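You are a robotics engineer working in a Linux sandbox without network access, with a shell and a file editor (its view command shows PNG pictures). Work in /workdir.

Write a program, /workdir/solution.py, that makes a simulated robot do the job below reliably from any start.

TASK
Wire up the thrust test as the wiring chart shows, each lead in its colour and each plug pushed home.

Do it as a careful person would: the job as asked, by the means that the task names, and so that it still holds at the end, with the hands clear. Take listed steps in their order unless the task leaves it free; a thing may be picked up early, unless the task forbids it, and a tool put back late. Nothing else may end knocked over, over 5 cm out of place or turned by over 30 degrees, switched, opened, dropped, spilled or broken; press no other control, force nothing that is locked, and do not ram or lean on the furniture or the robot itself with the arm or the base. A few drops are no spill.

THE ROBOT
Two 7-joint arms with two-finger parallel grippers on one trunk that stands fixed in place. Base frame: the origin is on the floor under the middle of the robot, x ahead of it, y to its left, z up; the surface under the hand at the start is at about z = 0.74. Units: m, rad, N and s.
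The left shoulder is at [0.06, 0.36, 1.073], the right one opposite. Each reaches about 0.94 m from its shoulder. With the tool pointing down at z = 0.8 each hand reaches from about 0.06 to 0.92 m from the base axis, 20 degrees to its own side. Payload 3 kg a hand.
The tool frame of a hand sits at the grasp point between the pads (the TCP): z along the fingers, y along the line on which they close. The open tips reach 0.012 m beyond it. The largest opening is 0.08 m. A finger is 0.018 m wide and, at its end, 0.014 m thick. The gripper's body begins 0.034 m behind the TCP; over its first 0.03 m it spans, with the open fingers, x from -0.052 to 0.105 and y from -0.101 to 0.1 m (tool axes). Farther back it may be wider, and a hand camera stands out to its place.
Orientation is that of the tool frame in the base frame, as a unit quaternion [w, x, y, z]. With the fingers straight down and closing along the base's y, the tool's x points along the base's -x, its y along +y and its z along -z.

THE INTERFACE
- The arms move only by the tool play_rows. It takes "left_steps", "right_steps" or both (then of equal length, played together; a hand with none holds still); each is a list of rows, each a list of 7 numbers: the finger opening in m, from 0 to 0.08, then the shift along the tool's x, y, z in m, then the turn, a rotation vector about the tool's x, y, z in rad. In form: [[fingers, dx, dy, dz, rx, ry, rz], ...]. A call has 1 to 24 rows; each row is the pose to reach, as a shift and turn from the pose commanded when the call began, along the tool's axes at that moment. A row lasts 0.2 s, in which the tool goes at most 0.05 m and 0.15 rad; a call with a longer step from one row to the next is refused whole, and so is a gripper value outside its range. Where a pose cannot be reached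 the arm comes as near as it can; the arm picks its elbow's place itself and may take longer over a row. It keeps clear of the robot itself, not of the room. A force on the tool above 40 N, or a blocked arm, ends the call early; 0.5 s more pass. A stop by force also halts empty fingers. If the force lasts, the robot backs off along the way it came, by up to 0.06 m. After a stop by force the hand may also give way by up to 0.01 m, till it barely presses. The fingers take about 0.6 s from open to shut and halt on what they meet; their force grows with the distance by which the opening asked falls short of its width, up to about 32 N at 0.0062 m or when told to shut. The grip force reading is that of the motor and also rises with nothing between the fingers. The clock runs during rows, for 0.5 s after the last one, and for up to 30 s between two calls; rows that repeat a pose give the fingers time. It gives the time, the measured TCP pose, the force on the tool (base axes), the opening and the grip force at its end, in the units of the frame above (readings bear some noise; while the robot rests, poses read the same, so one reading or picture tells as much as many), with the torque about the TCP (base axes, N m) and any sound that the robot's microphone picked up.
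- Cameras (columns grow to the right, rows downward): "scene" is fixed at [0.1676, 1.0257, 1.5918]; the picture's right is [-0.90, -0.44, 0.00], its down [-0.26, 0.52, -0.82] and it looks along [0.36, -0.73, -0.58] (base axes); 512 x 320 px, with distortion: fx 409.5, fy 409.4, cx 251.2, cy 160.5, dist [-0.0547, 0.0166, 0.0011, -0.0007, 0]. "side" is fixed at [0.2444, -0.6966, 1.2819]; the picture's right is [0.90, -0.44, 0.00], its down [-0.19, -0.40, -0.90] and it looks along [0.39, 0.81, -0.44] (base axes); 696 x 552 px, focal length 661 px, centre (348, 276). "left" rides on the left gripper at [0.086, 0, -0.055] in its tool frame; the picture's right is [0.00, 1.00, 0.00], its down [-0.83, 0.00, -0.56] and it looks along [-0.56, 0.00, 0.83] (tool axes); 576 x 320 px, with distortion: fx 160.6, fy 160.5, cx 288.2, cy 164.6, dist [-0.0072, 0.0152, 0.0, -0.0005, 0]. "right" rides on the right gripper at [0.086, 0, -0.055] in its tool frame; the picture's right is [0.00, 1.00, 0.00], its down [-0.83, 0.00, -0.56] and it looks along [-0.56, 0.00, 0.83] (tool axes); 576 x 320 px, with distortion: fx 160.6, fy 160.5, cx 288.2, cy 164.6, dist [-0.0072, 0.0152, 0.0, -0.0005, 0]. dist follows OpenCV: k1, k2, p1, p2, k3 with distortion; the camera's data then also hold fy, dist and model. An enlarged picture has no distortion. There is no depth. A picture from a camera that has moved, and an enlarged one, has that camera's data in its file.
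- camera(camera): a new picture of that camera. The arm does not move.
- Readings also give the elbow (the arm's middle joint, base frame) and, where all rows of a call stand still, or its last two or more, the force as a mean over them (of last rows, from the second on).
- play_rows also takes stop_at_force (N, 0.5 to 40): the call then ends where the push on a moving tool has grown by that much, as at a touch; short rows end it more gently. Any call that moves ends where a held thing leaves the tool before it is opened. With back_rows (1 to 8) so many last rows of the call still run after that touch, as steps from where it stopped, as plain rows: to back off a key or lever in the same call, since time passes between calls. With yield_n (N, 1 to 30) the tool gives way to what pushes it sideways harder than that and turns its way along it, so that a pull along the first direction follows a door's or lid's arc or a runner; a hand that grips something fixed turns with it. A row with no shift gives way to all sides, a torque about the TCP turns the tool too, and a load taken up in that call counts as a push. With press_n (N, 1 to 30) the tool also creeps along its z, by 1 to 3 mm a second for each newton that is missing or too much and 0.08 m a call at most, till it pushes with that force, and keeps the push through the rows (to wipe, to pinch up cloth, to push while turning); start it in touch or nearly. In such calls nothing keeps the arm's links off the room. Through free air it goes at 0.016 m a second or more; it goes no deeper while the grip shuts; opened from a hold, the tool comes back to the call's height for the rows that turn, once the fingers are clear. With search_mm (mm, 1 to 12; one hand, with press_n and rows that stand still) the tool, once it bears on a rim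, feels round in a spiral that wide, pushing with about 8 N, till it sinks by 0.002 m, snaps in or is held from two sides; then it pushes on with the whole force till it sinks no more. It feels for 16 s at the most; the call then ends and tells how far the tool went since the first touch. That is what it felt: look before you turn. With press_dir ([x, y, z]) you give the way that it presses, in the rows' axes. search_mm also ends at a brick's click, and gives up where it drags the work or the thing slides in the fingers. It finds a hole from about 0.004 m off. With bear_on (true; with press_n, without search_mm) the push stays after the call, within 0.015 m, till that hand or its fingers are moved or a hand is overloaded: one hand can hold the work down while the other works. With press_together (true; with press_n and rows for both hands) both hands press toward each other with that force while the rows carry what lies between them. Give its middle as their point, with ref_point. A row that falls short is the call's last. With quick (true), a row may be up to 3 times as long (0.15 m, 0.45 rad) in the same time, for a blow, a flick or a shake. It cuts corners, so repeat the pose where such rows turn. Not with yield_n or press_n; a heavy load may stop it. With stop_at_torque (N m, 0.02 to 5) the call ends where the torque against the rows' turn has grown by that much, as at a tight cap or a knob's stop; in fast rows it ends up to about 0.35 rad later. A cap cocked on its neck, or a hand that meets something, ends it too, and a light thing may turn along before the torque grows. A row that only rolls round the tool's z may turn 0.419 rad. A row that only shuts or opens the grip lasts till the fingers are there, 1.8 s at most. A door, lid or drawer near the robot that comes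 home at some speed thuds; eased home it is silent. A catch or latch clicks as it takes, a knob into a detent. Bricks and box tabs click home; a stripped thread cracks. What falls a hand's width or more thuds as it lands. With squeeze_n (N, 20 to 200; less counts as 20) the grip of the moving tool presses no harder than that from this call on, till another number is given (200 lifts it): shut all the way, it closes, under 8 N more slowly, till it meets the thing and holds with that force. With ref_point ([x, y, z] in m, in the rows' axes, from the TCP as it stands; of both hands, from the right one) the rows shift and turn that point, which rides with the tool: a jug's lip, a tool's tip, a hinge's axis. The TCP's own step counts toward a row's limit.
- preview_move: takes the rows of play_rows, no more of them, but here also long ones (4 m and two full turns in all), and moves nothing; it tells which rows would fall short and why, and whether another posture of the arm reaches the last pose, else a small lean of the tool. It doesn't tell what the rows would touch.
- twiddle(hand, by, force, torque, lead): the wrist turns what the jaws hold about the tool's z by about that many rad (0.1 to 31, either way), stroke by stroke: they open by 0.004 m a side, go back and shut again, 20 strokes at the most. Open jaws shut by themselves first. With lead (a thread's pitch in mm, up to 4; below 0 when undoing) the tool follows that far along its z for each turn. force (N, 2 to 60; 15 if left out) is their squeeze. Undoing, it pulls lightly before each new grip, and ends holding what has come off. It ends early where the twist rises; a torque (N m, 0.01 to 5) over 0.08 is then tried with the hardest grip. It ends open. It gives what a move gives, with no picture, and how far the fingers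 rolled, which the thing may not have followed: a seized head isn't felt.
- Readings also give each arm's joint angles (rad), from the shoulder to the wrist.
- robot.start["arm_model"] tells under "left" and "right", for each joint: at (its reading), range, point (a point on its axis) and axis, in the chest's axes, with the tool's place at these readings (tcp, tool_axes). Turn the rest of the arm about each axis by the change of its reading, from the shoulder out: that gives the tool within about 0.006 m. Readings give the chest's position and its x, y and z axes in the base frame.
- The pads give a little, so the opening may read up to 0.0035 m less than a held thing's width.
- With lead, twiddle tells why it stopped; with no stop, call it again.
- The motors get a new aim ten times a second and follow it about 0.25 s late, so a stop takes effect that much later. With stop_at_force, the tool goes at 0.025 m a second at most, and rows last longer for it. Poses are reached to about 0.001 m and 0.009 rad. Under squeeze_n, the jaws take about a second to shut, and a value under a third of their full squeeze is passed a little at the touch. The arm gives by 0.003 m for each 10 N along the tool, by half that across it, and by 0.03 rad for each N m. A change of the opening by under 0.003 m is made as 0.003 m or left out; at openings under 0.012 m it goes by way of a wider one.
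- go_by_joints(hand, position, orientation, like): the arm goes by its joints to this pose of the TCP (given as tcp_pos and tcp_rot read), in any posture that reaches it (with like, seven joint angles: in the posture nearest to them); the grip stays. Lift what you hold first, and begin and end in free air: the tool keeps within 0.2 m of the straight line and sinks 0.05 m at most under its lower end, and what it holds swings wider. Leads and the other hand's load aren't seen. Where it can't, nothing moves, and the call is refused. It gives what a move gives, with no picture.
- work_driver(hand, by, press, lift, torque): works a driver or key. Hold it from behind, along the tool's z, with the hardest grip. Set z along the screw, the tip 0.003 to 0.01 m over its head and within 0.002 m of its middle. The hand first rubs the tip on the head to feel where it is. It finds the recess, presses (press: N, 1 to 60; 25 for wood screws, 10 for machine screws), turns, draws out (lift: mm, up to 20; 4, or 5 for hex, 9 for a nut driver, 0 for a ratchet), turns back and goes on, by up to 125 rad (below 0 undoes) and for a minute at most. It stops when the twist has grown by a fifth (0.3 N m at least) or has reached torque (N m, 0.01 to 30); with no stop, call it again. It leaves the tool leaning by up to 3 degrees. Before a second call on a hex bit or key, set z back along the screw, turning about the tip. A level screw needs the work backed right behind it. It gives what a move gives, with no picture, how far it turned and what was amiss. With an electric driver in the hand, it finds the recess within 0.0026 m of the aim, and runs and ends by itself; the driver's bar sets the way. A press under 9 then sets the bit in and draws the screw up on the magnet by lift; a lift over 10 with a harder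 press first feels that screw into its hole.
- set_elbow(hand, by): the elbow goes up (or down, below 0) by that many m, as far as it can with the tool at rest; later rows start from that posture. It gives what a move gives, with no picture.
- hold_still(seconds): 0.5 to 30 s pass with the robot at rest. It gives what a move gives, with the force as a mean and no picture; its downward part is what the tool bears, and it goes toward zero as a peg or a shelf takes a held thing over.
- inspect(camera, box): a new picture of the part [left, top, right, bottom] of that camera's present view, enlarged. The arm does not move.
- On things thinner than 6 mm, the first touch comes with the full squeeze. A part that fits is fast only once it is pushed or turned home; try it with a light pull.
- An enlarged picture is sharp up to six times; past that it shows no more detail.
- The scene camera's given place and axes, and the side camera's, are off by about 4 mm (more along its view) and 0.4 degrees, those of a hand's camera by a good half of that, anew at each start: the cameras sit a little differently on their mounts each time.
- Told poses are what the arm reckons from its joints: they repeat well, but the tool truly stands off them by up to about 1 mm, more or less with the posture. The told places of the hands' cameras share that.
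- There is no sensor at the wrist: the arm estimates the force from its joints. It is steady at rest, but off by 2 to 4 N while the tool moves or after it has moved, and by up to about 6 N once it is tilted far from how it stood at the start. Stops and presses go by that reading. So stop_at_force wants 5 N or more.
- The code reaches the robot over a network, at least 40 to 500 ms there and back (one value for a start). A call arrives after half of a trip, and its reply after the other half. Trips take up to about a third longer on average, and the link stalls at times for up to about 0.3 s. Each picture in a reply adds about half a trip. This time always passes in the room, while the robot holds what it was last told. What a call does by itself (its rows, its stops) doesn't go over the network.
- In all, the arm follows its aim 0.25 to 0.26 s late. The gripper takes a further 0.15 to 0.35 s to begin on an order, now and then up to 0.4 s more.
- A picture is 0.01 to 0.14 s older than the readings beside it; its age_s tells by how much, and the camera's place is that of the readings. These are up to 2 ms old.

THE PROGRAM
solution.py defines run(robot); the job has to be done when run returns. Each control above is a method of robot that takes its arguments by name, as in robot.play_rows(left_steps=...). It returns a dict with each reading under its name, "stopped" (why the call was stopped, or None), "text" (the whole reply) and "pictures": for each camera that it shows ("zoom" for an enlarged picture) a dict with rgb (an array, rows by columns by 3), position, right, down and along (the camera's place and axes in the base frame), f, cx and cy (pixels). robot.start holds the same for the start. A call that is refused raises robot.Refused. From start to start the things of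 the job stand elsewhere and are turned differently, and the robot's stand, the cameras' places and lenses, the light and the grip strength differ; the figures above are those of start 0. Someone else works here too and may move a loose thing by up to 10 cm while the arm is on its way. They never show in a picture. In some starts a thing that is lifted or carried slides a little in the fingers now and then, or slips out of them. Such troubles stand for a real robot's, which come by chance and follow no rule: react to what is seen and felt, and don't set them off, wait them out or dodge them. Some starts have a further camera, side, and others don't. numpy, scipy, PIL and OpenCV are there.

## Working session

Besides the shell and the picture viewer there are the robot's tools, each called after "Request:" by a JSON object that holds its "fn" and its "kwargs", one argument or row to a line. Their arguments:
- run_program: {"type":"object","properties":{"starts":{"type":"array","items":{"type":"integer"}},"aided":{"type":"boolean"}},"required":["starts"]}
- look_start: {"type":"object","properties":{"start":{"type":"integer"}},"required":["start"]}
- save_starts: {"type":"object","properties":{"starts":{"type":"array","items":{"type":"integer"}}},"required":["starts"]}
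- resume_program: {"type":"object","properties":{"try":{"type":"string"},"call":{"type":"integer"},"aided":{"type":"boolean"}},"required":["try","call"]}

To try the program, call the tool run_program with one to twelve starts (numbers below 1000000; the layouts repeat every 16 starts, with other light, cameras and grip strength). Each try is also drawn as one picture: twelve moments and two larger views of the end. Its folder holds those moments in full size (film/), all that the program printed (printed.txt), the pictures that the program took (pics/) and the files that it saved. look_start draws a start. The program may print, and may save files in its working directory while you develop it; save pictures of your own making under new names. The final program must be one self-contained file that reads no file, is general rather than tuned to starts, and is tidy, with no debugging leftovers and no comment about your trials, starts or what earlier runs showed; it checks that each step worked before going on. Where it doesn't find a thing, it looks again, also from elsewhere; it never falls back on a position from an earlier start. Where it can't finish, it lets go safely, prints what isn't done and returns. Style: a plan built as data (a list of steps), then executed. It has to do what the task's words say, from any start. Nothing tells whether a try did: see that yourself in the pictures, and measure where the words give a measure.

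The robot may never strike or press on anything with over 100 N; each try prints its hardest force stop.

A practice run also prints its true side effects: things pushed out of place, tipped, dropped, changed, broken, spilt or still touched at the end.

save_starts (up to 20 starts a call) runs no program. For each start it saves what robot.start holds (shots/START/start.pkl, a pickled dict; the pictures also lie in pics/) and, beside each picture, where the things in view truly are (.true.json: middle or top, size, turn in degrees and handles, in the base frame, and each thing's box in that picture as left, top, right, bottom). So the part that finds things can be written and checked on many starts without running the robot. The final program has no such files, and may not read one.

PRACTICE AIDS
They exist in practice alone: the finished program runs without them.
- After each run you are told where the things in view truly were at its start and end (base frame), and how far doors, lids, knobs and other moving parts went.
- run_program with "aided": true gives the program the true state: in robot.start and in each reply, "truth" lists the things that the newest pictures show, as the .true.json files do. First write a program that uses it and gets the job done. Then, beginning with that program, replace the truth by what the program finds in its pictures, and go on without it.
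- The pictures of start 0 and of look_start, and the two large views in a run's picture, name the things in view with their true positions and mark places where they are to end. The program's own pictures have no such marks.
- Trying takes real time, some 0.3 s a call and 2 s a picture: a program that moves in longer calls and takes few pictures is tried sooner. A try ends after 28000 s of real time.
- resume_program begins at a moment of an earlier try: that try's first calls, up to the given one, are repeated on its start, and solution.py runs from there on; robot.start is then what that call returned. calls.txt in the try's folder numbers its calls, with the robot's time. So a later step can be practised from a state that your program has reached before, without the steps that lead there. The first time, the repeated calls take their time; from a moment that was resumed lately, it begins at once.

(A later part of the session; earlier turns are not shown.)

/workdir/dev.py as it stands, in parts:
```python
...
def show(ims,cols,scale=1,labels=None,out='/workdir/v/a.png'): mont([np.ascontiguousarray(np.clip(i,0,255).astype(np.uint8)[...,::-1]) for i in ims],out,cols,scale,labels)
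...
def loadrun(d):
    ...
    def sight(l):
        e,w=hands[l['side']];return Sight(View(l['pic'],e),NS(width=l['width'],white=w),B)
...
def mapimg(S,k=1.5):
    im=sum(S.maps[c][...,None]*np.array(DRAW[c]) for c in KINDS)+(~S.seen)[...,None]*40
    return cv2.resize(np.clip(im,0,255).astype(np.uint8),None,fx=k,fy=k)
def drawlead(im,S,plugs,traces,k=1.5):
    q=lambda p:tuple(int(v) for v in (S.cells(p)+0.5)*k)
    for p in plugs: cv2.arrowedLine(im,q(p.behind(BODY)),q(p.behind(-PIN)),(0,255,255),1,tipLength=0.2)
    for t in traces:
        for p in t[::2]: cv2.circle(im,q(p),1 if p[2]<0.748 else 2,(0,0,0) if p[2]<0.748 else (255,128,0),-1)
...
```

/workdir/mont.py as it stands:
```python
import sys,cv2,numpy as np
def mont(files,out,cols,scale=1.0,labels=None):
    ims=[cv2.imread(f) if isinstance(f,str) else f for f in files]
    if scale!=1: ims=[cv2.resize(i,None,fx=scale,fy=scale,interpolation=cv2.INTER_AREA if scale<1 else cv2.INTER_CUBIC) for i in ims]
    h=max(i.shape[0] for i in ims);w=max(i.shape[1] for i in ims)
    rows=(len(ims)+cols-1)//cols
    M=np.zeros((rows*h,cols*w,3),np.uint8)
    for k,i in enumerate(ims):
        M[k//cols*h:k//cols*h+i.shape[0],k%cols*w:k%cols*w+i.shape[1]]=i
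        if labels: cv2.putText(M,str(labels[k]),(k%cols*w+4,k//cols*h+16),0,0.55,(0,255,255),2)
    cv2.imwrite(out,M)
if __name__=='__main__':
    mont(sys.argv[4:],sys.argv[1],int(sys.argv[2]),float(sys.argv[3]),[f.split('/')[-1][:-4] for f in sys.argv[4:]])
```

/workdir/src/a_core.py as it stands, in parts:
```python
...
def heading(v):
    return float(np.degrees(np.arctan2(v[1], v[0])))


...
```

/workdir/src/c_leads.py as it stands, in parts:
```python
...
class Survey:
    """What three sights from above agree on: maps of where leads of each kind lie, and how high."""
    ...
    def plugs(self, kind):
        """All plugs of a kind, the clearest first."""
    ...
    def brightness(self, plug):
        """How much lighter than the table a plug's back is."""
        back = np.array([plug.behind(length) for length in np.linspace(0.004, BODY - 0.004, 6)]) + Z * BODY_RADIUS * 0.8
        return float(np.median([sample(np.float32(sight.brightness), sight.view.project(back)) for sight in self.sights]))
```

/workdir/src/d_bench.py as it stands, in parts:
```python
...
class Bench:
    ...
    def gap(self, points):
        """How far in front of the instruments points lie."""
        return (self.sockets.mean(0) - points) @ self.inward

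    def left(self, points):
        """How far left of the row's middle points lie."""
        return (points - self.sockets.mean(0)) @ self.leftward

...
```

```bash
cd /workdir && cat src/b_panel.py && cat spy.py devrun.py dev.py t10.py
```

```text
# ---------------------------------------------------------------- the camera's mount

# The seam between a dark pad and its light finger in the tool frame, y counted from the pad's face.
PAD_SEAM = np.array([(0.0094, 0.0092, 0.0071), (0.0094, 0.0092, -0.0068),
                     (0.0094, 0.0078, -0.0068), (-0.0086, 0.0078, -0.0068)])


def peak_offsets(profiles, offsets):
    """For each row of profiles: the offset of its highest value, between the samples, and that value."""
    best = np.clip(np.argmax(profiles, 1), 1, profiles.shape[1] - 2)
    a, b, c = (profiles[np.arange(len(best)), best + k] for k in (-1, 0, 1))
    between = np.clip((a - c) / np.minimum(2 * (a - 2 * b + c), -1e-9), -1, 1)
    return offsets[best] + between * (offsets[1] - offsets[0]), b


def measure_mount(view, width):
    """How far the camera sits off its told place in the tool frame, from a picture of the open fingers."""
    grey = cv2.GaussianBlur(view.rgb.mean(2), (0, 0), 1.0)
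    points, normals = [], []
    for sign in (1, -1):
        seam = (PAD_SEAM + Y * width / 2) * [1, sign, 1] @ view.tool_rot.T + view.tool_pos
        for a, b, shares in zip(seam, seam[1:], (np.linspace(0.1, 0.85, 14), [0.5], np.linspace(0.12, 0.85, 14))):
            du, dv = unit(view.project(b) - view.project(a))
            points += [a + (b - a) * share for share in shares]
            normals += [np.array([dv, -du]) * sign] * len(shares)
    points, normals = np.array(points), np.array(normals)

    def seen(error):
        return view.project(points - (error @ view.tool_rot.T)[..., None, :])

    grid = np.mgrid[-12:13, -8:9, -10:11].reshape(3, -1).T * 0.001
    uv = seen(grid)
    contrast = np.log((sample(grey, uv + 3 * normals) + 10) / (sample(grey, uv - 3 * normals) + 10))
    error = grid[np.argmax(np.minimum(contrast, 1.0).mean(1))]
    offsets = np.arange(-5, 5.1, 0.5)
    for _ in range(3):
        uv = seen(error)
        profiles = sample(grey, uv[:, None] + offsets[:, None] * normals[:, None])
        edges = uv + peak_offsets(np.gradient(profiles, axis=1), offsets)[0][:, None] * normals
        fit = least_squares(lambda e: np.sum((seen(e) - edges) * normals, 1), error,
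                            x_scale=1e-3, loss="soft_l1", f_scale=0.4)
        error = fit.x
    if np.mean(np.abs(fit.fun) < 1.0) < 0.8:
        raise Setback("the fingers' seams were not seen clearly")
    return error


# ---------------------------------------------------------------- the sockets

# Each instrument with its sockets from left to right, and the way from the first socket of all to its first.
INSTRUMENTS = [("supply", ["+", "-"], 0.0), ("controller", ["+", "-", "U", "V", "W", "SIG"], 0.124),
               ("stand", ["U", "V", "W", "LOAD"], 0.412), ("console", ["SIG", "LOAD"], 0.626)]
SOCKET_PITCH = 0.043
SOCKET_HEIGHT = 0.04
RING_RADIUS = 0.01
SOCKETS = [f"{name} {label}" for name, labels, _ in INSTRUMENTS for label in labels]
SOCKET_WAY = np.array([way + k * SOCKET_PITCH for _, labels, way in INSTRUMENTS for k in range(len(labels))])


def ring_likeness(grey, radius):
    """How well the edges around each pixel follow a circle of that radius."""
    grey = cv2.GaussianBlur(grey, (0, 0), 0.8)
    gx, gy = cv2.Sobel(grey, -1, 1, 0) / 8, cv2.Sobel(grey, -1, 0, 1) / 8
    power = gx * gx + gy * gy + 4
    reach = int(radius * 1.3) + 1
    v, u = np.mgrid[-reach:reach + 1, -reach:reach + 1]
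    band = np.exp(-((np.hypot(u, v) - radius) / (0.09 * radius)) ** 2)
    turn = 2 * np.arctan2(v, u)
    return (cv2.filter2D((gx * gx - gy * gy) / power, -1, np.float32(band * np.cos(turn)))
            + cv2.filter2D(2 * gx * gy / power, -1, np.float32(band * np.sin(turn)))) / band.sum()


def find_socket_row(views):
    """The rough places of all sockets and the heading in which a plug goes in, from views of the whole row."""
    xs, top, res, columns = np.arange(0.62, 0.94, 0.004), 0.7, 0.001, 1300
    likeness = np.zeros((len(xs), columns))
    for view in views:
        for k, x in enumerate(xs):
            rgb, shown = view.rectify(np.array([x, top, TABLE + SOCKET_HEIGHT + 16 * res]),
                                      -Y * res, -Z * res, columns, 33)
            found = ring_likeness(rgb.mean(2), RING_RADIUS / res) * shown.all(0)
            likeness[k] = np.maximum(likeness[k], found[15:18].max(0))
    likeness = ndimage.maximum_filter(likeness, (3, 9))
    way = SOCKET_WAY - SOCKET_WAY.mean()
    best = (0.0,)
    for yaw in np.arange(-12, 12.1, 0.5):
        rows = np.round(way * np.sin(np.radians(yaw)) / 0.004).astype(int)
        cols = np.round(way * np.cos(np.radians(yaw)) / res).astype(int)
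        total = sum(ndimage.shift(likeness, (-r, -c), order=0) for r, c in zip(rows, cols))
        total = ndimage.uniform_filter(total, (3, 9)) / len(way)
        k, column = np.unravel_index(np.argmax(total), total.shape)
        best = max(best, (total[k, column], yaw, xs[k], top - column * res))
    if best[0] < 0.36:
        raise Setback("the row of sockets was not found")
    _, yaw, x, y = best
    return np.array([x, y, TABLE + SOCKET_HEIGHT]) + way[:, None] * direction(yaw - 90), yaw


def find_ring(view, near, yaw, within=0.008):
    """The pixel at the middle of the socket ring that lies near a place, or None."""
    res, across = 0.0004, direction(yaw - 90)
    half = int((RING_RADIUS * 1.4 + within) / res)
    origin = near + (Z - across) * half * res
    rgb, shown = view.rectify(origin, across * res, -Z * res, 2 * half + 1, 2 * half + 1)
    grey = rgb.mean(2)
    edge = half - int(within / res)
    likeness = ring_likeness(grey, 0.96 * RING_RADIUS / res)[edge:-edge, edge:-edge]
    middle = np.array(np.unravel_index(np.argmax(likeness), likeness.shape)[::-1], float) + edge
    angles = np.linspace(0, 2 * np.pi, 72, endpoint=False)
    spokes = np.stack([np.cos(angles), np.sin(angles)], 1)
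    radii = RING_RADIUS / res + np.arange(-4, 4.1, 0.25)
    grey = cv2.GaussianBlur(grey, (0, 0), 0.8)
    for _ in range(2):
        uv = middle + spokes[:, None] * radii[:, None]
        rim, strength = peak_offsets(-np.gradient(sample(grey, uv), 0.25, axis=1), radii)
        fit = least_squares(lambda p: p[0] + spokes @ p[1:] - rim, [np.median(rim), 0, 0], loss="cauchy", f_scale=0.3)
        middle += fit.x[1:]
    good = (np.abs(fit.fun) < 0.7) & (strength > 2) & (sample(np.float32(shown), uv[:, -1]) > 0.99)
    if good.mean() < 0.7 or abs(fit.x[0] * res / RING_RADIUS - 1) > 0.1:
        return None
    return view.project(origin + (middle[0] * across - middle[1] * Z) * res)


def fit_instrument(sightings, rough, yaw):
    """The places of an instrument's sockets and their heading, from sightings (socket number, view, pixel)."""
    way = (np.arange(len(rough)) - (len(rough) - 1) / 2) * SOCKET_PITCH

    def places(p):
        return p[:3] + way[:, None] * direction(p[3] - 90)

    def misfit(p):
        errors = [(view.project(places(p)[k]) - uv) * np.linalg.norm(p[:3] - view.pos) / view.f / 0.0002
                  for k, view, uv in sightings]
        return np.concatenate([*errors, [(p[3] - yaw) / 0.5]])

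    if len({k for k, _, _ in sightings}) < 2 or len(sightings) < 3:
        raise Setback("too few sockets were seen")
    fit = least_squares(misfit, [*rough.mean(0), yaw], x_scale=[1e-3, 1e-3, 1e-3, 1], loss="soft_l1")
    if np.median(np.abs(fit.fun)) > 2.5:
        raise Setback("the sockets' pictures do not agree")
    return places(fit.x), fit.x[3]


# ---------------------------------------------------------------- the chart

# Logarithms of red over green and of blue over green, and of the brightness against white paper.
WIRE_TINTS = {"red": (1.45, 0.0, -0.95), "black": (0.0, 0.0, -1.9), "yellow": (0.2, -1.2, -0.35),
              "green": (-0.95, -0.65, -0.95), "blue": (-0.65, 0.75, -0.85), "white": (0.0, 0.0, -0.05),
              "grey": (0.0, 0.05, -0.5)}
COLOURS = list(WIRE_TINTS)


def tint(rgb):
    log = np.log(np.asarray(rgb) + 8)
    return np.stack([log[..., 0] - log[..., 1], log[..., 2] - log[..., 1], np.log(np.mean(rgb, -1) + 8)], -1)


def find_terminals(grey):
    """The chart's row of white terminal dots from left to right (the camera is upside down), and their radius."""
    least_light = cv2.GaussianBlur(grey, (0, 0), 0.7)
    best = (0.0,)
    for radius in np.arange(3.5, 8.1, 0.5):
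        v, u = np.mgrid[:grey.shape[0], :grey.shape[1]]
        pixels = np.stack([u, v], -1).astype(np.float32)

        def around(share, degrees):
            return np.array([sample(least_light, pixels + direction(a)[:2] * radius * share) for a in degrees])

        inside = np.minimum(around(0.65, range(0, 360, 45)).min(0), least_light)
        score = cv2.GaussianBlur(inside - around(1.4, range(-30, 211, 30)).max(0), (0, 0), 0.8)
        v, u = np.nonzero((score == ndimage.maximum_filter(score, 9)) & (score > 12))
        dots, weights = np.stack([u, v], 1).astype(float), score[v, u]
        for a in dots:
            for b in dots[dots[:, 0] > a[0] + 20 * radius]:
                along = unit(b - a)
                near = np.nonzero(np.abs((dots - a) @ [-along[1], along[0]]) < 2.0)[0]
                near = near[np.argsort(-weights[near])[:len(SOCKETS)]]
                if len(near) == len(SOCKETS) and weights[near].sum() > best[0]:
                    best = (weights[near].sum(), dots[near][np.argsort(-dots[near, 0])], radius)
    if not best[0]:
        raise Setback("the chart's terminals were not found")
    return best[1:]


def read_chart(view):
    """For each colour, the numbers of the two sockets that the chart joins with it."""
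    dots, _ = find_terminals(view.rgb.min(2))
    gaps = np.linalg.norm(np.diff(dots, axis=0), axis=1)
    pitch = np.median(gaps)
    between_instruments = np.diff(SOCKET_WAY) > 1.2 * SOCKET_PITCH
    if np.any((gaps > 1.3 * pitch) != between_instruments):
        raise Setback("the chart's terminals do not match the instruments")
    across = unit(dots[0] - dots[-1])
    down = np.array([across[1], -across[0]])
    stems = dots[:, None] + down * pitch * np.linspace(0.8, 1.25, 7)[:, None]
    paper = np.percentile(sample(view.rgb, stems + across * pitch / 2).reshape(-1, 3), 70, axis=0)
    strips = tint(np.median(sample(view.rgb, stems[:, :, None] + across * np.linspace(-0.8, 0.8, 5)[:, None]), (1, 2)))
    cost = np.linalg.norm((strips - tint(paper))[:, None] - np.repeat(list(WIRE_TINTS.values()), 2, 0), axis=2)
    terminals, wires = linear_sum_assignment(cost)
    chosen = cost[:, wires]
    swapped = chosen + chosen.T - np.diag(chosen)[:, None] - np.diag(chosen)
    if swapped[wires[:, None] // 2 != wires // 2].min() < 0.1:
        raise Setback("the chart's colours were not clear")
    return {colour: tuple(int(t) for t in terminals[wires // 2 == k]) for k, colour in enumerate(COLOURS)}



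# ---- development logging
import pickle,time
class Spy:
    def __init__(s,r): s.r=r;s.start=r.start;s.Refused=r.Refused;s.truth=[];s.log=[];s.calls=[];s.tag='';s.last=r.start;s.n=0
    def __getattr__(s,n):
        f=getattr(s.r,n)
        def g(**k):
            s.n+=1
            o=f(**k)
            if 'clock' in o: s.last=o
            import sys
            fr=sys._getframe(1);st=[]
            while fr and len(st)<8:
                st.append(fr.f_code.co_name);fr=fr.f_back
            if n=='inspect':
                s.truth=o.get('truth',[])
                s.log.append(dict(n=s.n,tag=s.tag,stack=st,side=k['camera'],pic=o['pictures']['zoom'],truth=s.truth,width=s.last.get(k['camera']+'_grip_width')))
            else: s.calls.append(dict(n=s.n,name=n,stack=st,args=k,reply={a:b for a,b in o.items() if a not in('pictures','truth')}))
            return o
        return g
real_run=run
def run(robot):
    spy=Spy(robot);J=[]
    init=Job.__init__
    def init2(s,r): init(s,r);J.append(s)
    Job.__init__=init2
    import builtins
    p=builtins.print;lines=[]
    builtins.print=lambda *a,**k:lines.append('[%d %.0fs] '%(spy.n,spy.last['clock'])+' '.join(map(str,a)))
    try: real_run(spy)
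    finally:
        builtins.print=p
        open('notes.txt','w').write('\n'.join(lines)+'\n')
        p(len(lines),'lines;',sum('again' in l for l in lines),'retries;',lines[-1] if lines else '')
        pickle.dump((spy.log,spy.calls,J[0].bench.__dict__ if J[0].bench else None),open('log.pkl','wb'))
import glob,pickle,json,sys,time
exec(''.join(open(f).read() for f in sorted(glob.glob('/workdir/src/[a-y]_*.py'))))
from mont import mont
np.set_printoptions(precision=4,suppress=True,linewidth=200)
def show(ims,cols,scale=1,labels=None,out='/workdir/v/a.png'): mont([np.ascontiguousarray(np.clip(i,0,255).astype(np.uint8)[...,::-1]) for i in ims],out,cols,scale,labels)
def loadview(png,err=np.zeros(3)):
    p=json.load(open(png[:-4]+'.json'));p['rgb']=cv2.imread(png)[...,::-1].copy();return View(p,err)
from types import SimpleNamespace as NS
DRAW=dict(red=(255,40,40),yellow=(255,230,0),green=(0,220,0),blue=(60,90,255),black=(150,60,200),pale=(255,255,255))
def loadrun(d):
    log,calls,extra=pickle.load(open(d+'/log.pkl','rb'));hands={}
    for l in log:
        if l['side'] not in hands and (l['tag']=='finger' or 'calibrate' in l['stack']):
            e=measure_mount(View(l['pic'],np.zeros(3)),l['width']);hands[l['side']]=(e,finger_white(View(l['pic'],e),l['width']))
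    B=Bench(np.array(extra['sockets']),extra['yaw'])
    def sight(l):
        e,w=hands[l['side']];return Sight(View(l['pic'],e),NS(width=l['width'],white=w),B)
    return log,calls,B,sight
def mapimg(S,k=1.5):
    im=sum(S.maps[c][...,None]*np.array(DRAW[c]) for c in KINDS)+(~S.seen)[...,None]*40
    return cv2.resize(np.clip(im,0,255).astype(np.uint8),None,fx=k,fy=k)
def drawlead(im,S,plugs,traces,k=1.5):
    q=lambda p:tuple(int(v) for v in (S.cells(p)+0.5)*k)
    for p in plugs: cv2.arrowedLine(im,q(p.behind(BODY)),q(p.behind(-PIN)),(0,255,255),1,tipLength=0.2)
    for t in traces:
        for p in t[::2]: cv2.circle(im,q(p),1 if p[2]<0.748 else 2,(0,0,0) if p[2]<0.748 else (255,128,0),-1)
def trueplugs(truth):
    return [(t['name'].split()[0],np.array(t['centre'])-direction(t['yaw']+90,90-t['tilt'])*(0.004 if t['size'][2]>0.054 else 0.002),t['yaw']+90,t['tilt']) for t in truth if t['name'].endswith('plug')]
from dev import *
d=sys.argv[1];log,calls,B,sight=loadrun(d)
L=[l for l in log if 'survey' in l['stack']][1::3]
a,b=int(sys.argv[2]),int(sys.argv[3]);L=[l for l in L if a<=l['n']<=b][::int(sys.argv[4]) if len(sys.argv)>4 else 1][:16]
show([l['pic']['rgb'][::-1,::-1] for l in L],4 if len(L)>9 else 3,0.8 if len(L)>9 else 1,['%d %s'%(l['n'],[s for s in l['stack'] if s in('pull_back','plug_in','find_leads')][:1]) for l in L])
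```

```bash
cd /workdir && ls runs/010_start3 && cat runs/010_start3/notes.txt | cut -c1-170; nproc; free -g
```

```text
calls.txt
film
film.png
log.pkl
notes.txt
pics
printed.txt
solution.py
[224 321s] grey -> 13: gap 0.143 off 0.040 yaw -10 z 0.747 clutter 166.5
[224 321s]    rearrange
[257 370s] grey -> 13: gap 0.171 off -0.049 yaw -49 z 0.750 clutter 42.75
[257 370s]    rearrange
[257 370s] Trying again: the grey lead cannot be taken anywhere.
[293 416s] grey -> 13: gap 0.293 off -0.007 yaw 173 z 0.750 clutter 105.75
[293 416s]    rearrange
[293 416s] Trying again: the grey lead cannot be taken anywhere.
[329 461s] grey -> 13: gap 0.292 off -0.007 yaw 173 z 0.748 clutter 103.5
[329 461s]    rearrange
[329 461s] Trying again: the grey lead cannot be taken anywhere.
[396 546s] Trying again: no loose plug of the grey lead was found.
[433 598s] grey -> 13: gap 0.293 off -0.006 yaw 172 z 0.750 clutter 110.25
[433 598s]    rearrange
[433 598s] Trying again: the grey lead cannot be taken anywhere.
[475 646s] grey -> 13: gap 0.293 off -0.006 yaw 171 z 0.749 clutter 108.0
[475 646s]    rearrange
[475 646s] Trying again: the grey lead cannot be taken anywhere.
[505 683s] grey -> 13: gap 0.298 off 0.011 yaw 130 z 0.747 clutter 128.25
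[505 683s]    rearrange
[509 697s] Trying again: the fingers closed to 11.5 mm at the grey lead.
[536 735s] grey -> 13: gap 0.171 off -0.050 yaw -50 z 0.750 clutter 33.75
[536 735s]    rearrange
[585 796s] grey -> 13: gap 0.278 off -0.068 yaw -178 z 0.746 clutter 0.0
[590 807s] Trying again: the grey plug is no longer where it was seen.
[658 890s] Trying again: no loose plug of the grey lead was found.
[689 930s] grey -> 11: gap 0.207 off -0.166 yaw -150 z 0.748 clutter 18.0
[689 930s]    rearrange
[694 937s] Trying again: the grey plug is no longer where it was seen.
[695 939s] wire ['grey']: the grey lead is not plugged in
[701 944s] white -> 7: gap 0.150 off -0.081 yaw -4 z 0.747 clutter 0.0
[712 963s]    lean 32.4 hold [-13.4   0.   13.3] fingers 4.2
[716 970s]    touch 16.5 [2. 1. 2.] 
[717 980s]    search 12.9 [-0.  2.  1.] 
[718 981s] Trying again: the white plug did not click into controller SIG.
[729 996s] white -> 7: gap 0.090 off -0.001 yaw -3 z 0.748 clutter 0.0
[739 1011s]    lean 42.8 hold [-6.7  0.  27.6] fingers 6.5
[739 1011s] Trying again: the white plug sits askew in the fingers.
[750 1025s] white -> 7: gap 0.089 off -0.001 yaw -4 z 0.748 clutter 0.0
[760 1039s]    lean 35.2 hold [-10.9   0.   18.6] fingers 5.1
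[764 1046s]    touch 17.0 [0. 1. 2.] 
[765 1063s]    search 15.7 [-7.  0.  5.] 
[766 1064s] Trying again: the white plug did not click into controller SIG.
[777 1079s] white -> 7: gap 0.086 off -0.000 yaw -5 z 0.748 clutter 0.0
[787 1094s]    lean 31.3 hold [-17.6   0.   15.6] fingers 9.1
[791 1102s]    touch 8.5 [2. 0. 0.] 
[792 1104s]    press 22 7.4 [-23.   5.   4.] 
[793 1107s]    press 30 5.2 [-27.   6.   6.] 
[794 1108s]    shove -8.9 [-22.   7.   5.] snap
[803 1120s] white -> 12: gap 0.157 off 0.132 yaw -60 z 0.748 clutter 0.0
[814 1140s]    lean 39.9 hold [-17.    0.   29.1] fingers 17.3
[814 1140s] Trying again: the white plug sits askew in the fingers.
[825 1154s] white -> 12: gap 0.154 off 0.131 yaw -62 z 0.748 clutter 0.0
[835 1169s]    lean 39.3 hold [-11.9   0.   21.6] fingers 8.9
[835 1169s] Trying again: the white plug sits askew in the fingers.
[846 1184s] white -> 12: gap 0.153 off 0.131 yaw -63 z 0.748 clutter 0.0
[856 1200s]    lean 31.7 hold [-15.4   0.   15.9] fingers 8.7
[860 1214s]    touch 10.1 [-0. -2. -4.] 
[861 1217s]    press 22 6.5 [-23.  -2.  -0.] 
[862 1219s]    press 30 4.4 [-29.  -2.   2.] 
[863 1220s]    shove -8.9 [-27.  -2.   1.] snap
[872 1233s] yellow -> 8: gap 0.166 off 0.060 yaw -11 z 0.745 clutter 0.0
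[882 1247s]    lean 43.4 hold [-7.   0.  23.5] fingers 4.7
[882 1247s] Trying again: the yellow plug sits askew in the fingers.
[893 1262s] yellow -> 8: gap 0.166 off 0.060 yaw -11 z 0.745 clutter 0.0
[903 1277s]    lean 42.2 hold [ 0.1  0.  23.1] fingers -1.4
[903 1277s] Trying again: the yellow plug sits askew in the fingers.
[914 1292s] yellow -> 8: gap 0.165 off 0.059 yaw -11 z 0.745 clutter 0.0
[924 1305s]    lean 41.2 hold [-11.6   0.   23.9] fingers 8.8
[924 1305s] Trying again: the yellow plug sits askew in the fingers.
[935 1320s] yellow -> 8: gap 0.165 off 0.059 yaw -11 z 0.745 clutter 0.0
[945 1333s]    lean 42.6 hold [-15.6   0.   28.8] fingers 14.8
[945 1333s] Trying again: the yellow plug sits askew in the fingers.
[956 1348s] yellow -> 8: gap 0.165 off 0.059 yaw -11 z 0.745 clutter 0.0
[966 1363s]    lean 42.7 hold [-12.6   0.   26.4] fingers 10.9
[966 1363s] Trying again: the yellow plug sits askew in the fingers.
[977 1378s] yellow -> 8: gap 0.164 off 0.059 yaw -10 z 0.745 clutter 0.0
[987 1392s]    lean 31.4 hold [-22.3   0.   20.2] fingers 15.7
[991 1399s]    touch 9.3 [ 1. -2. -2.] 
[992 1402s]    press 22 4.9 [-20.  -7.  -7.] 
[993 1404s]    press 30 -10.7 [-22.  -3.  -8.] 
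[994 1405s]    shove -15.9 [-1. -2. -0.] 
[995 1407s] Trying again: the yellow plug did not click into stand U.
[1006 1424s] yellow -> 8: gap 0.110 off 0.018 yaw 102 z 0.765 clutter 207.0
[1006 1424s] yellow -> 4: gap 0.135 off -0.074 yaw 61 z 0.745 clutter 0.0
[1017 1443s]    lean 31.8 hold [-19.    0.   17.5] fingers 11.4
[1021 1451s]    touch 14.2 [0. 1. 1.] 
[1022 1468s]    search 9.4 [-6.  1. -2.] 
[1023 1471s]    press 22 -4.9 [-10.   1.  -2.] 
[1024 1473s]    press 30 -11.5 [-30.   3.   0.] 
[1025 1474s]    shove -11.6 [-6.  1.  4.] 
[1026 1476s] Trying again: the yellow plug did not click into controller U.
[1037 1491s] yellow -> 4: gap 0.108 off -0.002 yaw -100 z 0.761 clutter 63.0
[1037 1491s] yellow -> 8: gap 0.067 off 0.014 yaw 23 z 0.747 clutter 123.75
[1037 1491s]    rearrange
[1037 1491s] Trying again: the yellow lead cannot be taken anywhere.
[1043 1498s] yellow -> 8: gap 0.067 off 0.014 yaw 24 z 0.747 clutter 76.5
[1043 1498s]    rearrange
[1059 1529s] yellow -> 8: gap 0.184 off -0.003 yaw -1 z 0.745 clutter 0.0
[1066 1539s] Trying again: the hand met something on its way down to the yellow lead.
[1073 1546s] yellow -> 8: gap 0.189 off 0.007 yaw 19 z 0.745 clutter 0.0
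[1083 1561s]    lean 32.9 hold [-16.7   0.   17.6] fingers 9.6
[1087 1569s]    touch 15.2 [-0. -2. -1.] 
[1088 1572s]    search 9.3 [-2. -2. -3.] 
[1089 1575s]    press 22 9.0 [-21.  -7.   2.] 
[1090 1577s]    press 30 4.7 [-29.  -7.   4.] 
[1091 1578s]    shove -9.8 [-21.  -6.   2.] 
[1092 1580s] Trying again: the yellow plug did not click into stand U.
[1103 1595s] yellow -> 8: gap 0.105 off -0.006 yaw -52 z 0.750 clutter 27.0
[1103 1595s] yellow -> 4: gap 0.115 off -0.105 yaw -148 z 0.746 clutter 0.0
[1103 1595s]    rearrange
[1113 1618s] wire ['yellow']: the yellow lead is not plugged in
[1119 1625s] blue -> 6: gap 0.165 off -0.231 yaw 42 z 0.745 clutter 0.0
[1130 1644s]    lean 31.4 hold [-15.8   0.   14.9] fingers 7.2
[1134 1652s]    touch 13.5 [ 2.  0. -0.] 
[1135 1660s]    search 12.4 [1. 1. 1.] 
[1136 1661s] Trying again: the blue plug did not click into controller W.
[1147 1677s] blue -> 6: gap 0.090 off 0.001 yaw -2 z 0.747 clutter 0.0
[1157 1692s]    lean 44.9 hold [-3.2  0.  22.5] fingers 0.8
[1157 1692s] Trying again: the blue plug sits askew in the fingers.
[1168 1705s] blue -> 6: gap 0.090 off 0.004 yaw -2 z 0.747 clutter 0.0
[1178 1719s]    lean 29.6 hold [-13.3   0.   13.2] fingers 4.2
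[1182 1726s]    touch 14.2 [ 4. -0.  1.] 
[1183 1738s]    search 9.6 [0. 1. 1.] 
[1184 1740s]    press 22 9.1 [-23.   6.   8.] 
[1185 1743s]    press 30 6.8 [-29.   7.   8.] 
[1186 1744s]    shove -4.4 [1. 3. 4.] snap
[1195 1754s] blue -> 9: gap 0.129 off -0.051 yaw -79 z 0.746 clutter 81.0
[1195 1754s]    rearrange
[1211 1790s] blue -> 9: gap 0.138 off 0.144 yaw -47 z 0.747 clutter 171.0
[1211 1790s]    rearrange
[1227 1827s] blue -> 9: gap 0.166 off 0.171 yaw 152 z 0.748 clutter 112.5
[1227 1827s]    rearrange
[1227 1827s] Trying again: the blue lead cannot be taken anywhere.
[1233 1833s] blue -> 9: gap 0.166 off 0.171 yaw 151 z 0.747 clutter 141.75
[1233 1833s]    rearrange
[1233 1833s] Trying again: the blue lead cannot be taken anywhere.
[1239 1839s] blue -> 9: gap 0.166 off 0.171 yaw 151 z 0.748 clutter 141.75
[1239 1839s]    rearrange
[1239 1839s] Trying again: the blue lead cannot be taken anywhere.
[1245 1845s] blue -> 9: gap 0.166 off 0.172 yaw 151 z 0.747 clutter 141.75
[1245 1845s]    rearrange
[1245 1845s] Trying again: the blue lead cannot be taken anywhere.
[1251 1853s] blue -> 9: gap 0.166 off 0.172 yaw 151 z 0.749 clutter 155.25
[1251 1853s]    rearrange
[1251 1853s] Trying again: the blue lead cannot be taken anywhere.
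[1257 1858s] blue -> 9: gap 0.166 off 0.171 yaw 151 z 0.747 clutter 139.5
[1257 1858s]    rearrange
[1257 1858s] Trying again: the blue lead cannot be taken anywhere.
[1263 1864s] blue -> 9: gap 0.166 off 0.171 yaw 151 z 0.748 clutter 135.0
[1263 1864s]    rearrange
[1263 1864s] Trying again: the blue lead cannot be taken anywhere.
[1263 1864s] wire ['blue']: the blue lead is not plugged in
[1269 1871s] black -> 3: gap 0.143 off 0.087 yaw 14 z 0.745 clutter 54.0
[1269 1871s]    rearrange
[1290 1904s] black -> 1: gap 0.246 off -0.015 yaw 49 z 0.745 clutter 0.0
[1290 1904s] black -> 3: gap 0.187 off 0.085 yaw 55 z 0.747 clutter 290.25
[1290 1904s]    rearrange
[1309 1930s] black -> 1: gap 0.126 off -0.007 yaw -7 z 0.744 clutter 0.0
[1319 1944s]    lean 31.9 hold [-17.    0.   16.3] fingers 8.0
[1323 1952s]    touch 16.1 [-1.  1.  2.] 
[1324 1965s]    search 11.0 [1. 1. 1.] 
[1325 1968s]    press 22 10.8 [-21.   1.   6.] 
[1326 1970s]    press 30 9.5 [-29.   0.   8.] 
[1327 1971s]    shove -5.2 [-19.   1.   1.] 
[1328 1973s] Trying again: the black plug did not click into supply -.
[1339 1988s] black -> 1: gap 0.108 off -0.003 yaw -24 z 0.746 clutter 0.0
[1349 2001s]    lean 42.4 hold [-5.2  0.  21.4] fingers 1.0
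[1349 2001s] Trying again: the black plug sits askew in the fingers.
[1360 2015s] black -> 1: gap 0.108 off -0.004 yaw -28 z 0.744 clutter 0.0
[1370 2031s]    lean 42.0 hold [-5.   0.  21.4] fingers 0.8
[1370 2031s] Trying again: the black plug sits askew in the fingers.
[1381 2045s] black -> 1: gap 0.109 off -0.005 yaw -31 z 0.745 clutter 0.0
[1391 2058s]    lean 31.0 hold [-19.    0.   17.7] fingers 10.5
[1395 2066s]    touch 10.3 [4. 2. 0.] 
[1396 2069s]    press 22 9.7 [-20.   2.   4.] 
[1397 2072s]    press 30 9.0 [-29.   3.   7.] 
[1398 2073s]    shove -5.2 [-23.   4.   5.] 
[1399 2074s] Trying again: the black plug did not click into supply -.
[1410 2089s] black -> 1: gap 0.098 off -0.007 yaw -30 z 0.745 clutter 0.0
[1420 2103s]    lean 44.0 hold [-10.3   0.   26.5] fingers 7.9
[1420 2103s] Trying again: the black plug sits askew in the fingers.
[1431 2117s] black -> 1: gap 0.097 off -0.007 yaw -32 z 0.745 clutter 0.0
[1441 2131s]    lean 32.0 hold [-17.4   0.   16. ] fingers 8.1
[1445 2138s]    touch 17.6 [1. 2. 1.] 
[1446 2155s]    search 14.3 [-7.  2. -0.] 
[1447 2156s] Trying again: the black plug did not click into supply -.
[1458 2171s] black -> 1: gap 0.088 off -0.010 yaw -27 z 0.746 clutter 0.0
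[1468 2185s]    lean 43.7 hold [-3.1  0.  25.5] fingers 1.4
[1468 2185s] Trying again: the black plug sits askew in the fingers.
[1479 2199s] black -> 1: gap 0.093 off -0.011 yaw -29 z 0.745 clutter 0.0
[1489 2214s]    lean 32.6 hold [-19.2   0.   16.9] fingers 10.2
[1493 2222s]    touch 15.5 [1. 1. 0.] 
[1494 2239s]    search 11.3 [-7.  3. -1.] 
[1495 2240s] Trying again: the black plug did not click into supply -.
[1506 2255s] black -> 1: gap 0.086 off -0.010 yaw -22 z 0.746 clutter 0.0
[1516 2269s]    lean 32.1 hold [-17.3   0.   15.7] fingers 7.9
[1520 2276s]    touch 16.1 [ 2.  1. -0.] 
[1521 2286s]    search 5.3 [ 0. -0.  1.] 
[1522 2289s]    press 22 -0.6 [-22.  -0.   5.] snap
[1531 2299s] black -> 3: gap 0.161 off 0.069 yaw -77 z 0.746 clutter 15.75
[1531 2299s]    rearrange
[1540 2328s] wire ['black']: the black lead is not plugged in
[1546 2333s] red -> 0: gap 0.153 off -0.169 yaw 10 z 0.749 clutter 470.25
[1546 2333s]    rearrange
[1546 2333s] Trying again: the red lead cannot be taken anywhere.
[1552 2339s] red -> 0: gap 0.152 off -0.169 yaw 9 z 0.747 clutter 472.5
[1552 2339s]    rearrange
[1573 2374s] red -> 0: gap 0.213 off -0.111 yaw -84 z 0.746 clutter 27.0
[1573 2374s]    rearrange
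[1588 2400s] red -> 2: gap 0.266 off -0.024 yaw -73 z 0.748 clutter 67.5
[1588 2400s]    rearrange
[1603 2425s] red -> 2: gap 0.126 off 0.022 yaw -4 z 0.747 clutter 0.0
[1610 2435s] Trying again: the hand met something on its way down to the red lead.
[1617 2442s] red -> 2: gap 0.126 off 0.022 yaw -8 z 0.747 clutter 0.0
[1627 2457s]    lean 32.7 hold [-16.4   0.   18.4] fingers 9.9
[1631 2464s]    touch 16.9 [1. 1. 2.] 
[1632 2468s]    search 5.5 [2. 2. 0.] 
[1633 2470s]    press 22 -1.4 [-22.   2.   5.] snap
[1642 2481s] red -> 0: gap 0.124 off 0.032 yaw 60 z 0.747 clutter 0.0
[1652 2495s]    lean 42.8 hold [-11.3   0.   20.9] fingers 5.8
[1652 2495s] Trying again: the red plug sits askew in the fingers.
[1663 2510s] red -> 0: gap 0.125 off 0.032 yaw 64 z 0.746 clutter 0.0
[1673 2524s]    lean 28.5 hold [-14.9   0.   15.6] fingers 5.9
[1677 2534s]    touch 8.8 [2. 1. 2.] 
[1678 2536s]    press 22 1.2 [-15.   1.   5.] 
[1679 2539s]    press 30 -3.0 [-27.   1.   8.] snap
[1688 2551s] green -> 10: gap 0.148 off 0.342 yaw 2 z 0.746 clutter 0.0
[1699 2571s]    lean 43.0 hold [-6.8  0.  23.5] fingers 4.7
[1699 2571s] Trying again: the green plug sits askew in the fingers.
[1711 2588s] green -> 10: gap 0.148 off 0.342 yaw 4 z 0.746 clutter 0.0
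[1722 2606s] Trying again: the green plug does not show between the fingers.
[1734 2624s] green -> 10: gap 0.151 off 0.341 yaw 4 z 0.747 clutter 0.0
[1745 2644s]    lean 28.0 hold [-17.    0.   15.8] fingers 9.0
[1749 2653s]    touch 3.1 [ 2. -2. -4.] 
[1750 2656s]    press 22 -2.6 [-20.  -3.   1.] snap
[1760 2670s] green -> 5: gap 0.150 off 0.026 yaw 84 z 0.748 clutter 9.0
[1760 2670s]    rearrange
[1781 2708s] green -> 5: gap 0.244 off -0.131 yaw 104 z 0.750 clutter 90.0
[1781 2708s]    rearrange
[1797 2742s] green -> 5: gap 0.132 off -0.138 yaw 27 z 0.747 clutter 0.0
[1808 2760s]    lean 43.4 hold [-10.3   0.   19.8] fingers 5.2
[1808 2760s] Trying again: the green plug sits askew in the fingers.
[1819 2775s] green -> 5: gap 0.134 off -0.137 yaw 29 z 0.747 clutter 0.0
[1829 2789s]    lean 42.3 hold [-8.5  0.  19.7] fingers 3.7
[1829 2789s] Trying again: the green plug sits askew in the fingers.
[1840 2805s] green -> 5: gap 0.134 off -0.136 yaw 30 z 0.748 clutter 0.0
[1850 2819s]    lean 41.1 hold [-12.5   0.   24.2] fingers 9.6
[1850 2819s] Trying again: the green plug sits askew in the fingers.
[1861 2834s] green -> 5: gap 0.134 off -0.136 yaw 31 z 0.748 clutter 0.0
[1871 2849s]    lean 31.5 hold [-14.5   0.   15.7] fingers 6.5
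[1875 2863s]    touch 5.3 [3. 1. 0.] 
[1876 2866s]    press 22 0.2 [-22.   3.   7.] snap
[1880 2874s] seated [0, 1, 2, 5, 6, 7, 10, 12]
2
               total        used        free      shared  buff/cache   available
Mem:               3           0           3           0           0           3
Swap:              0           0           0
```

```bash
cd /workdir && python3 t10.py runs/010_start3 195 340 2 && echo ok
```

```text
ok
```

View /workdir/v/a.png

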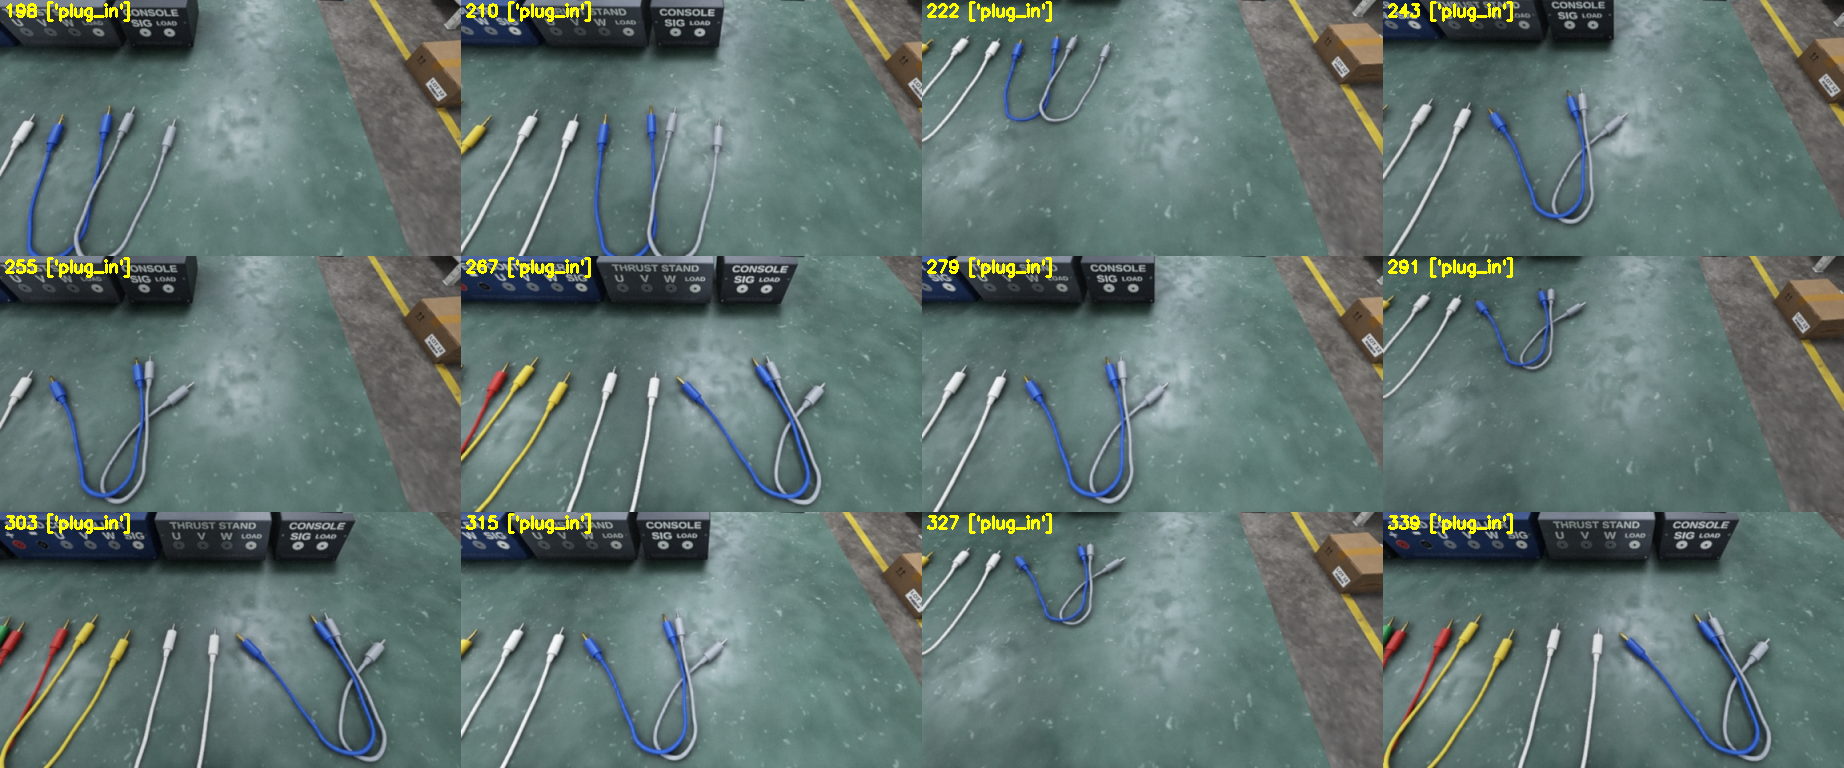

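```bash
cd /workdir && cat > t11.py <<'EOF'
from dev import *
d=sys.argv[1];log,calls,B,sight=loadrun(d)
L=[l for l in log if 'survey' in l['stack']]
T=[L[i:i+3] for i in range(0,len(L),3)]
want=[int(v) for v in sys.argv[3:]];kind=sys.argv[2]
ims=[]
for t in T:
    if not any(t[0]['n']<=w<=t[2]['n'] for w in want): continue
    ss=[sight(l) for l in t]
    v=ss[1].view;c=v.pos-0.32*(Z-0.45*B.inward)
    t0=time.time();S=Survey(ss,c,(0.4,0.48));P=S.plugs(kind)
    print(t[1]['n'],'%.1fs'%(time.time()-t0),[(round(float(B.gap(p.shoulder)),3),round(float(B.left(p.shoulder)),3),round(heading(p.axis)),round(S.brightness(p),2)) for p in P])
    im=mapimg(S,1.2);drawlead(im,S,P,[],1.2)
    ims+=[v.rgb[::-1,::-1],ss[1].masks[kind][::-1,::-1,None].repeat(3,2)*255,im[::-1,::-1]]
show(ims,3)
EOF
python3 t11.py runs/010_start3 pale 198 210 243 291; cat mont.py
```

```text
198 1.1s [(0.163, -0.363, -7, 0.6), (0.143, -0.297, -7, 0.59)]
210 1.3s [(0.157, -0.152, 0, 0.79), (0.149, -0.088, -1, 0.79), (0.143, -0.297, -7, 0.6), (0.164, -0.364, -9, 0.62)]
243 1.3s [(0.157, -0.152, 0, 0.8), (0.129, -0.325, 12, 0.62), (0.171, -0.387, -49, 0.61)]
291 1.1s [(0.129, -0.326, 12, 0.62), (0.17, -0.386, -39, 0.6), (0.293, -0.345, 174, -0.09)]
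import sys,cv2,numpy as np
def mont(files,out,cols,scale=1.0,labels=None):
    ims=[cv2.imread(f) if isinstance(f,str) else f for f in files]
    if scale!=1: ims=[cv2.resize(i,None,fx=scale,fy=scale,interpolation=cv2.INTER_AREA if scale<1 else cv2.INTER_CUBIC) for i in ims]
    h=max(i.shape[0] for i in ims);w=max(i.shape[1] for i in ims)
    rows=(len(ims)+cols-1)//cols
    M=np.zeros((rows*h,cols*w,3),np.uint8)
    for k,i in enumerate(ims):
        M[k//cols*h:k//cols*h+i.shape[0],k%cols*w:k%cols*w+i.shape[1]]=i
        if labels: cv2.putText(M,str(labels[k]),(k%cols*w+4,k//cols*h+16),0,0.55,(0,255,255),2)
    cv2.imwrite(out,M)
if __name__=='__main__':
    mont(sys.argv[4:],sys.argv[1],int(sys.argv[2]),float(sys.argv[3]),[f.split('/')[-1][:-4] for f in sys.argv[4:]])
```

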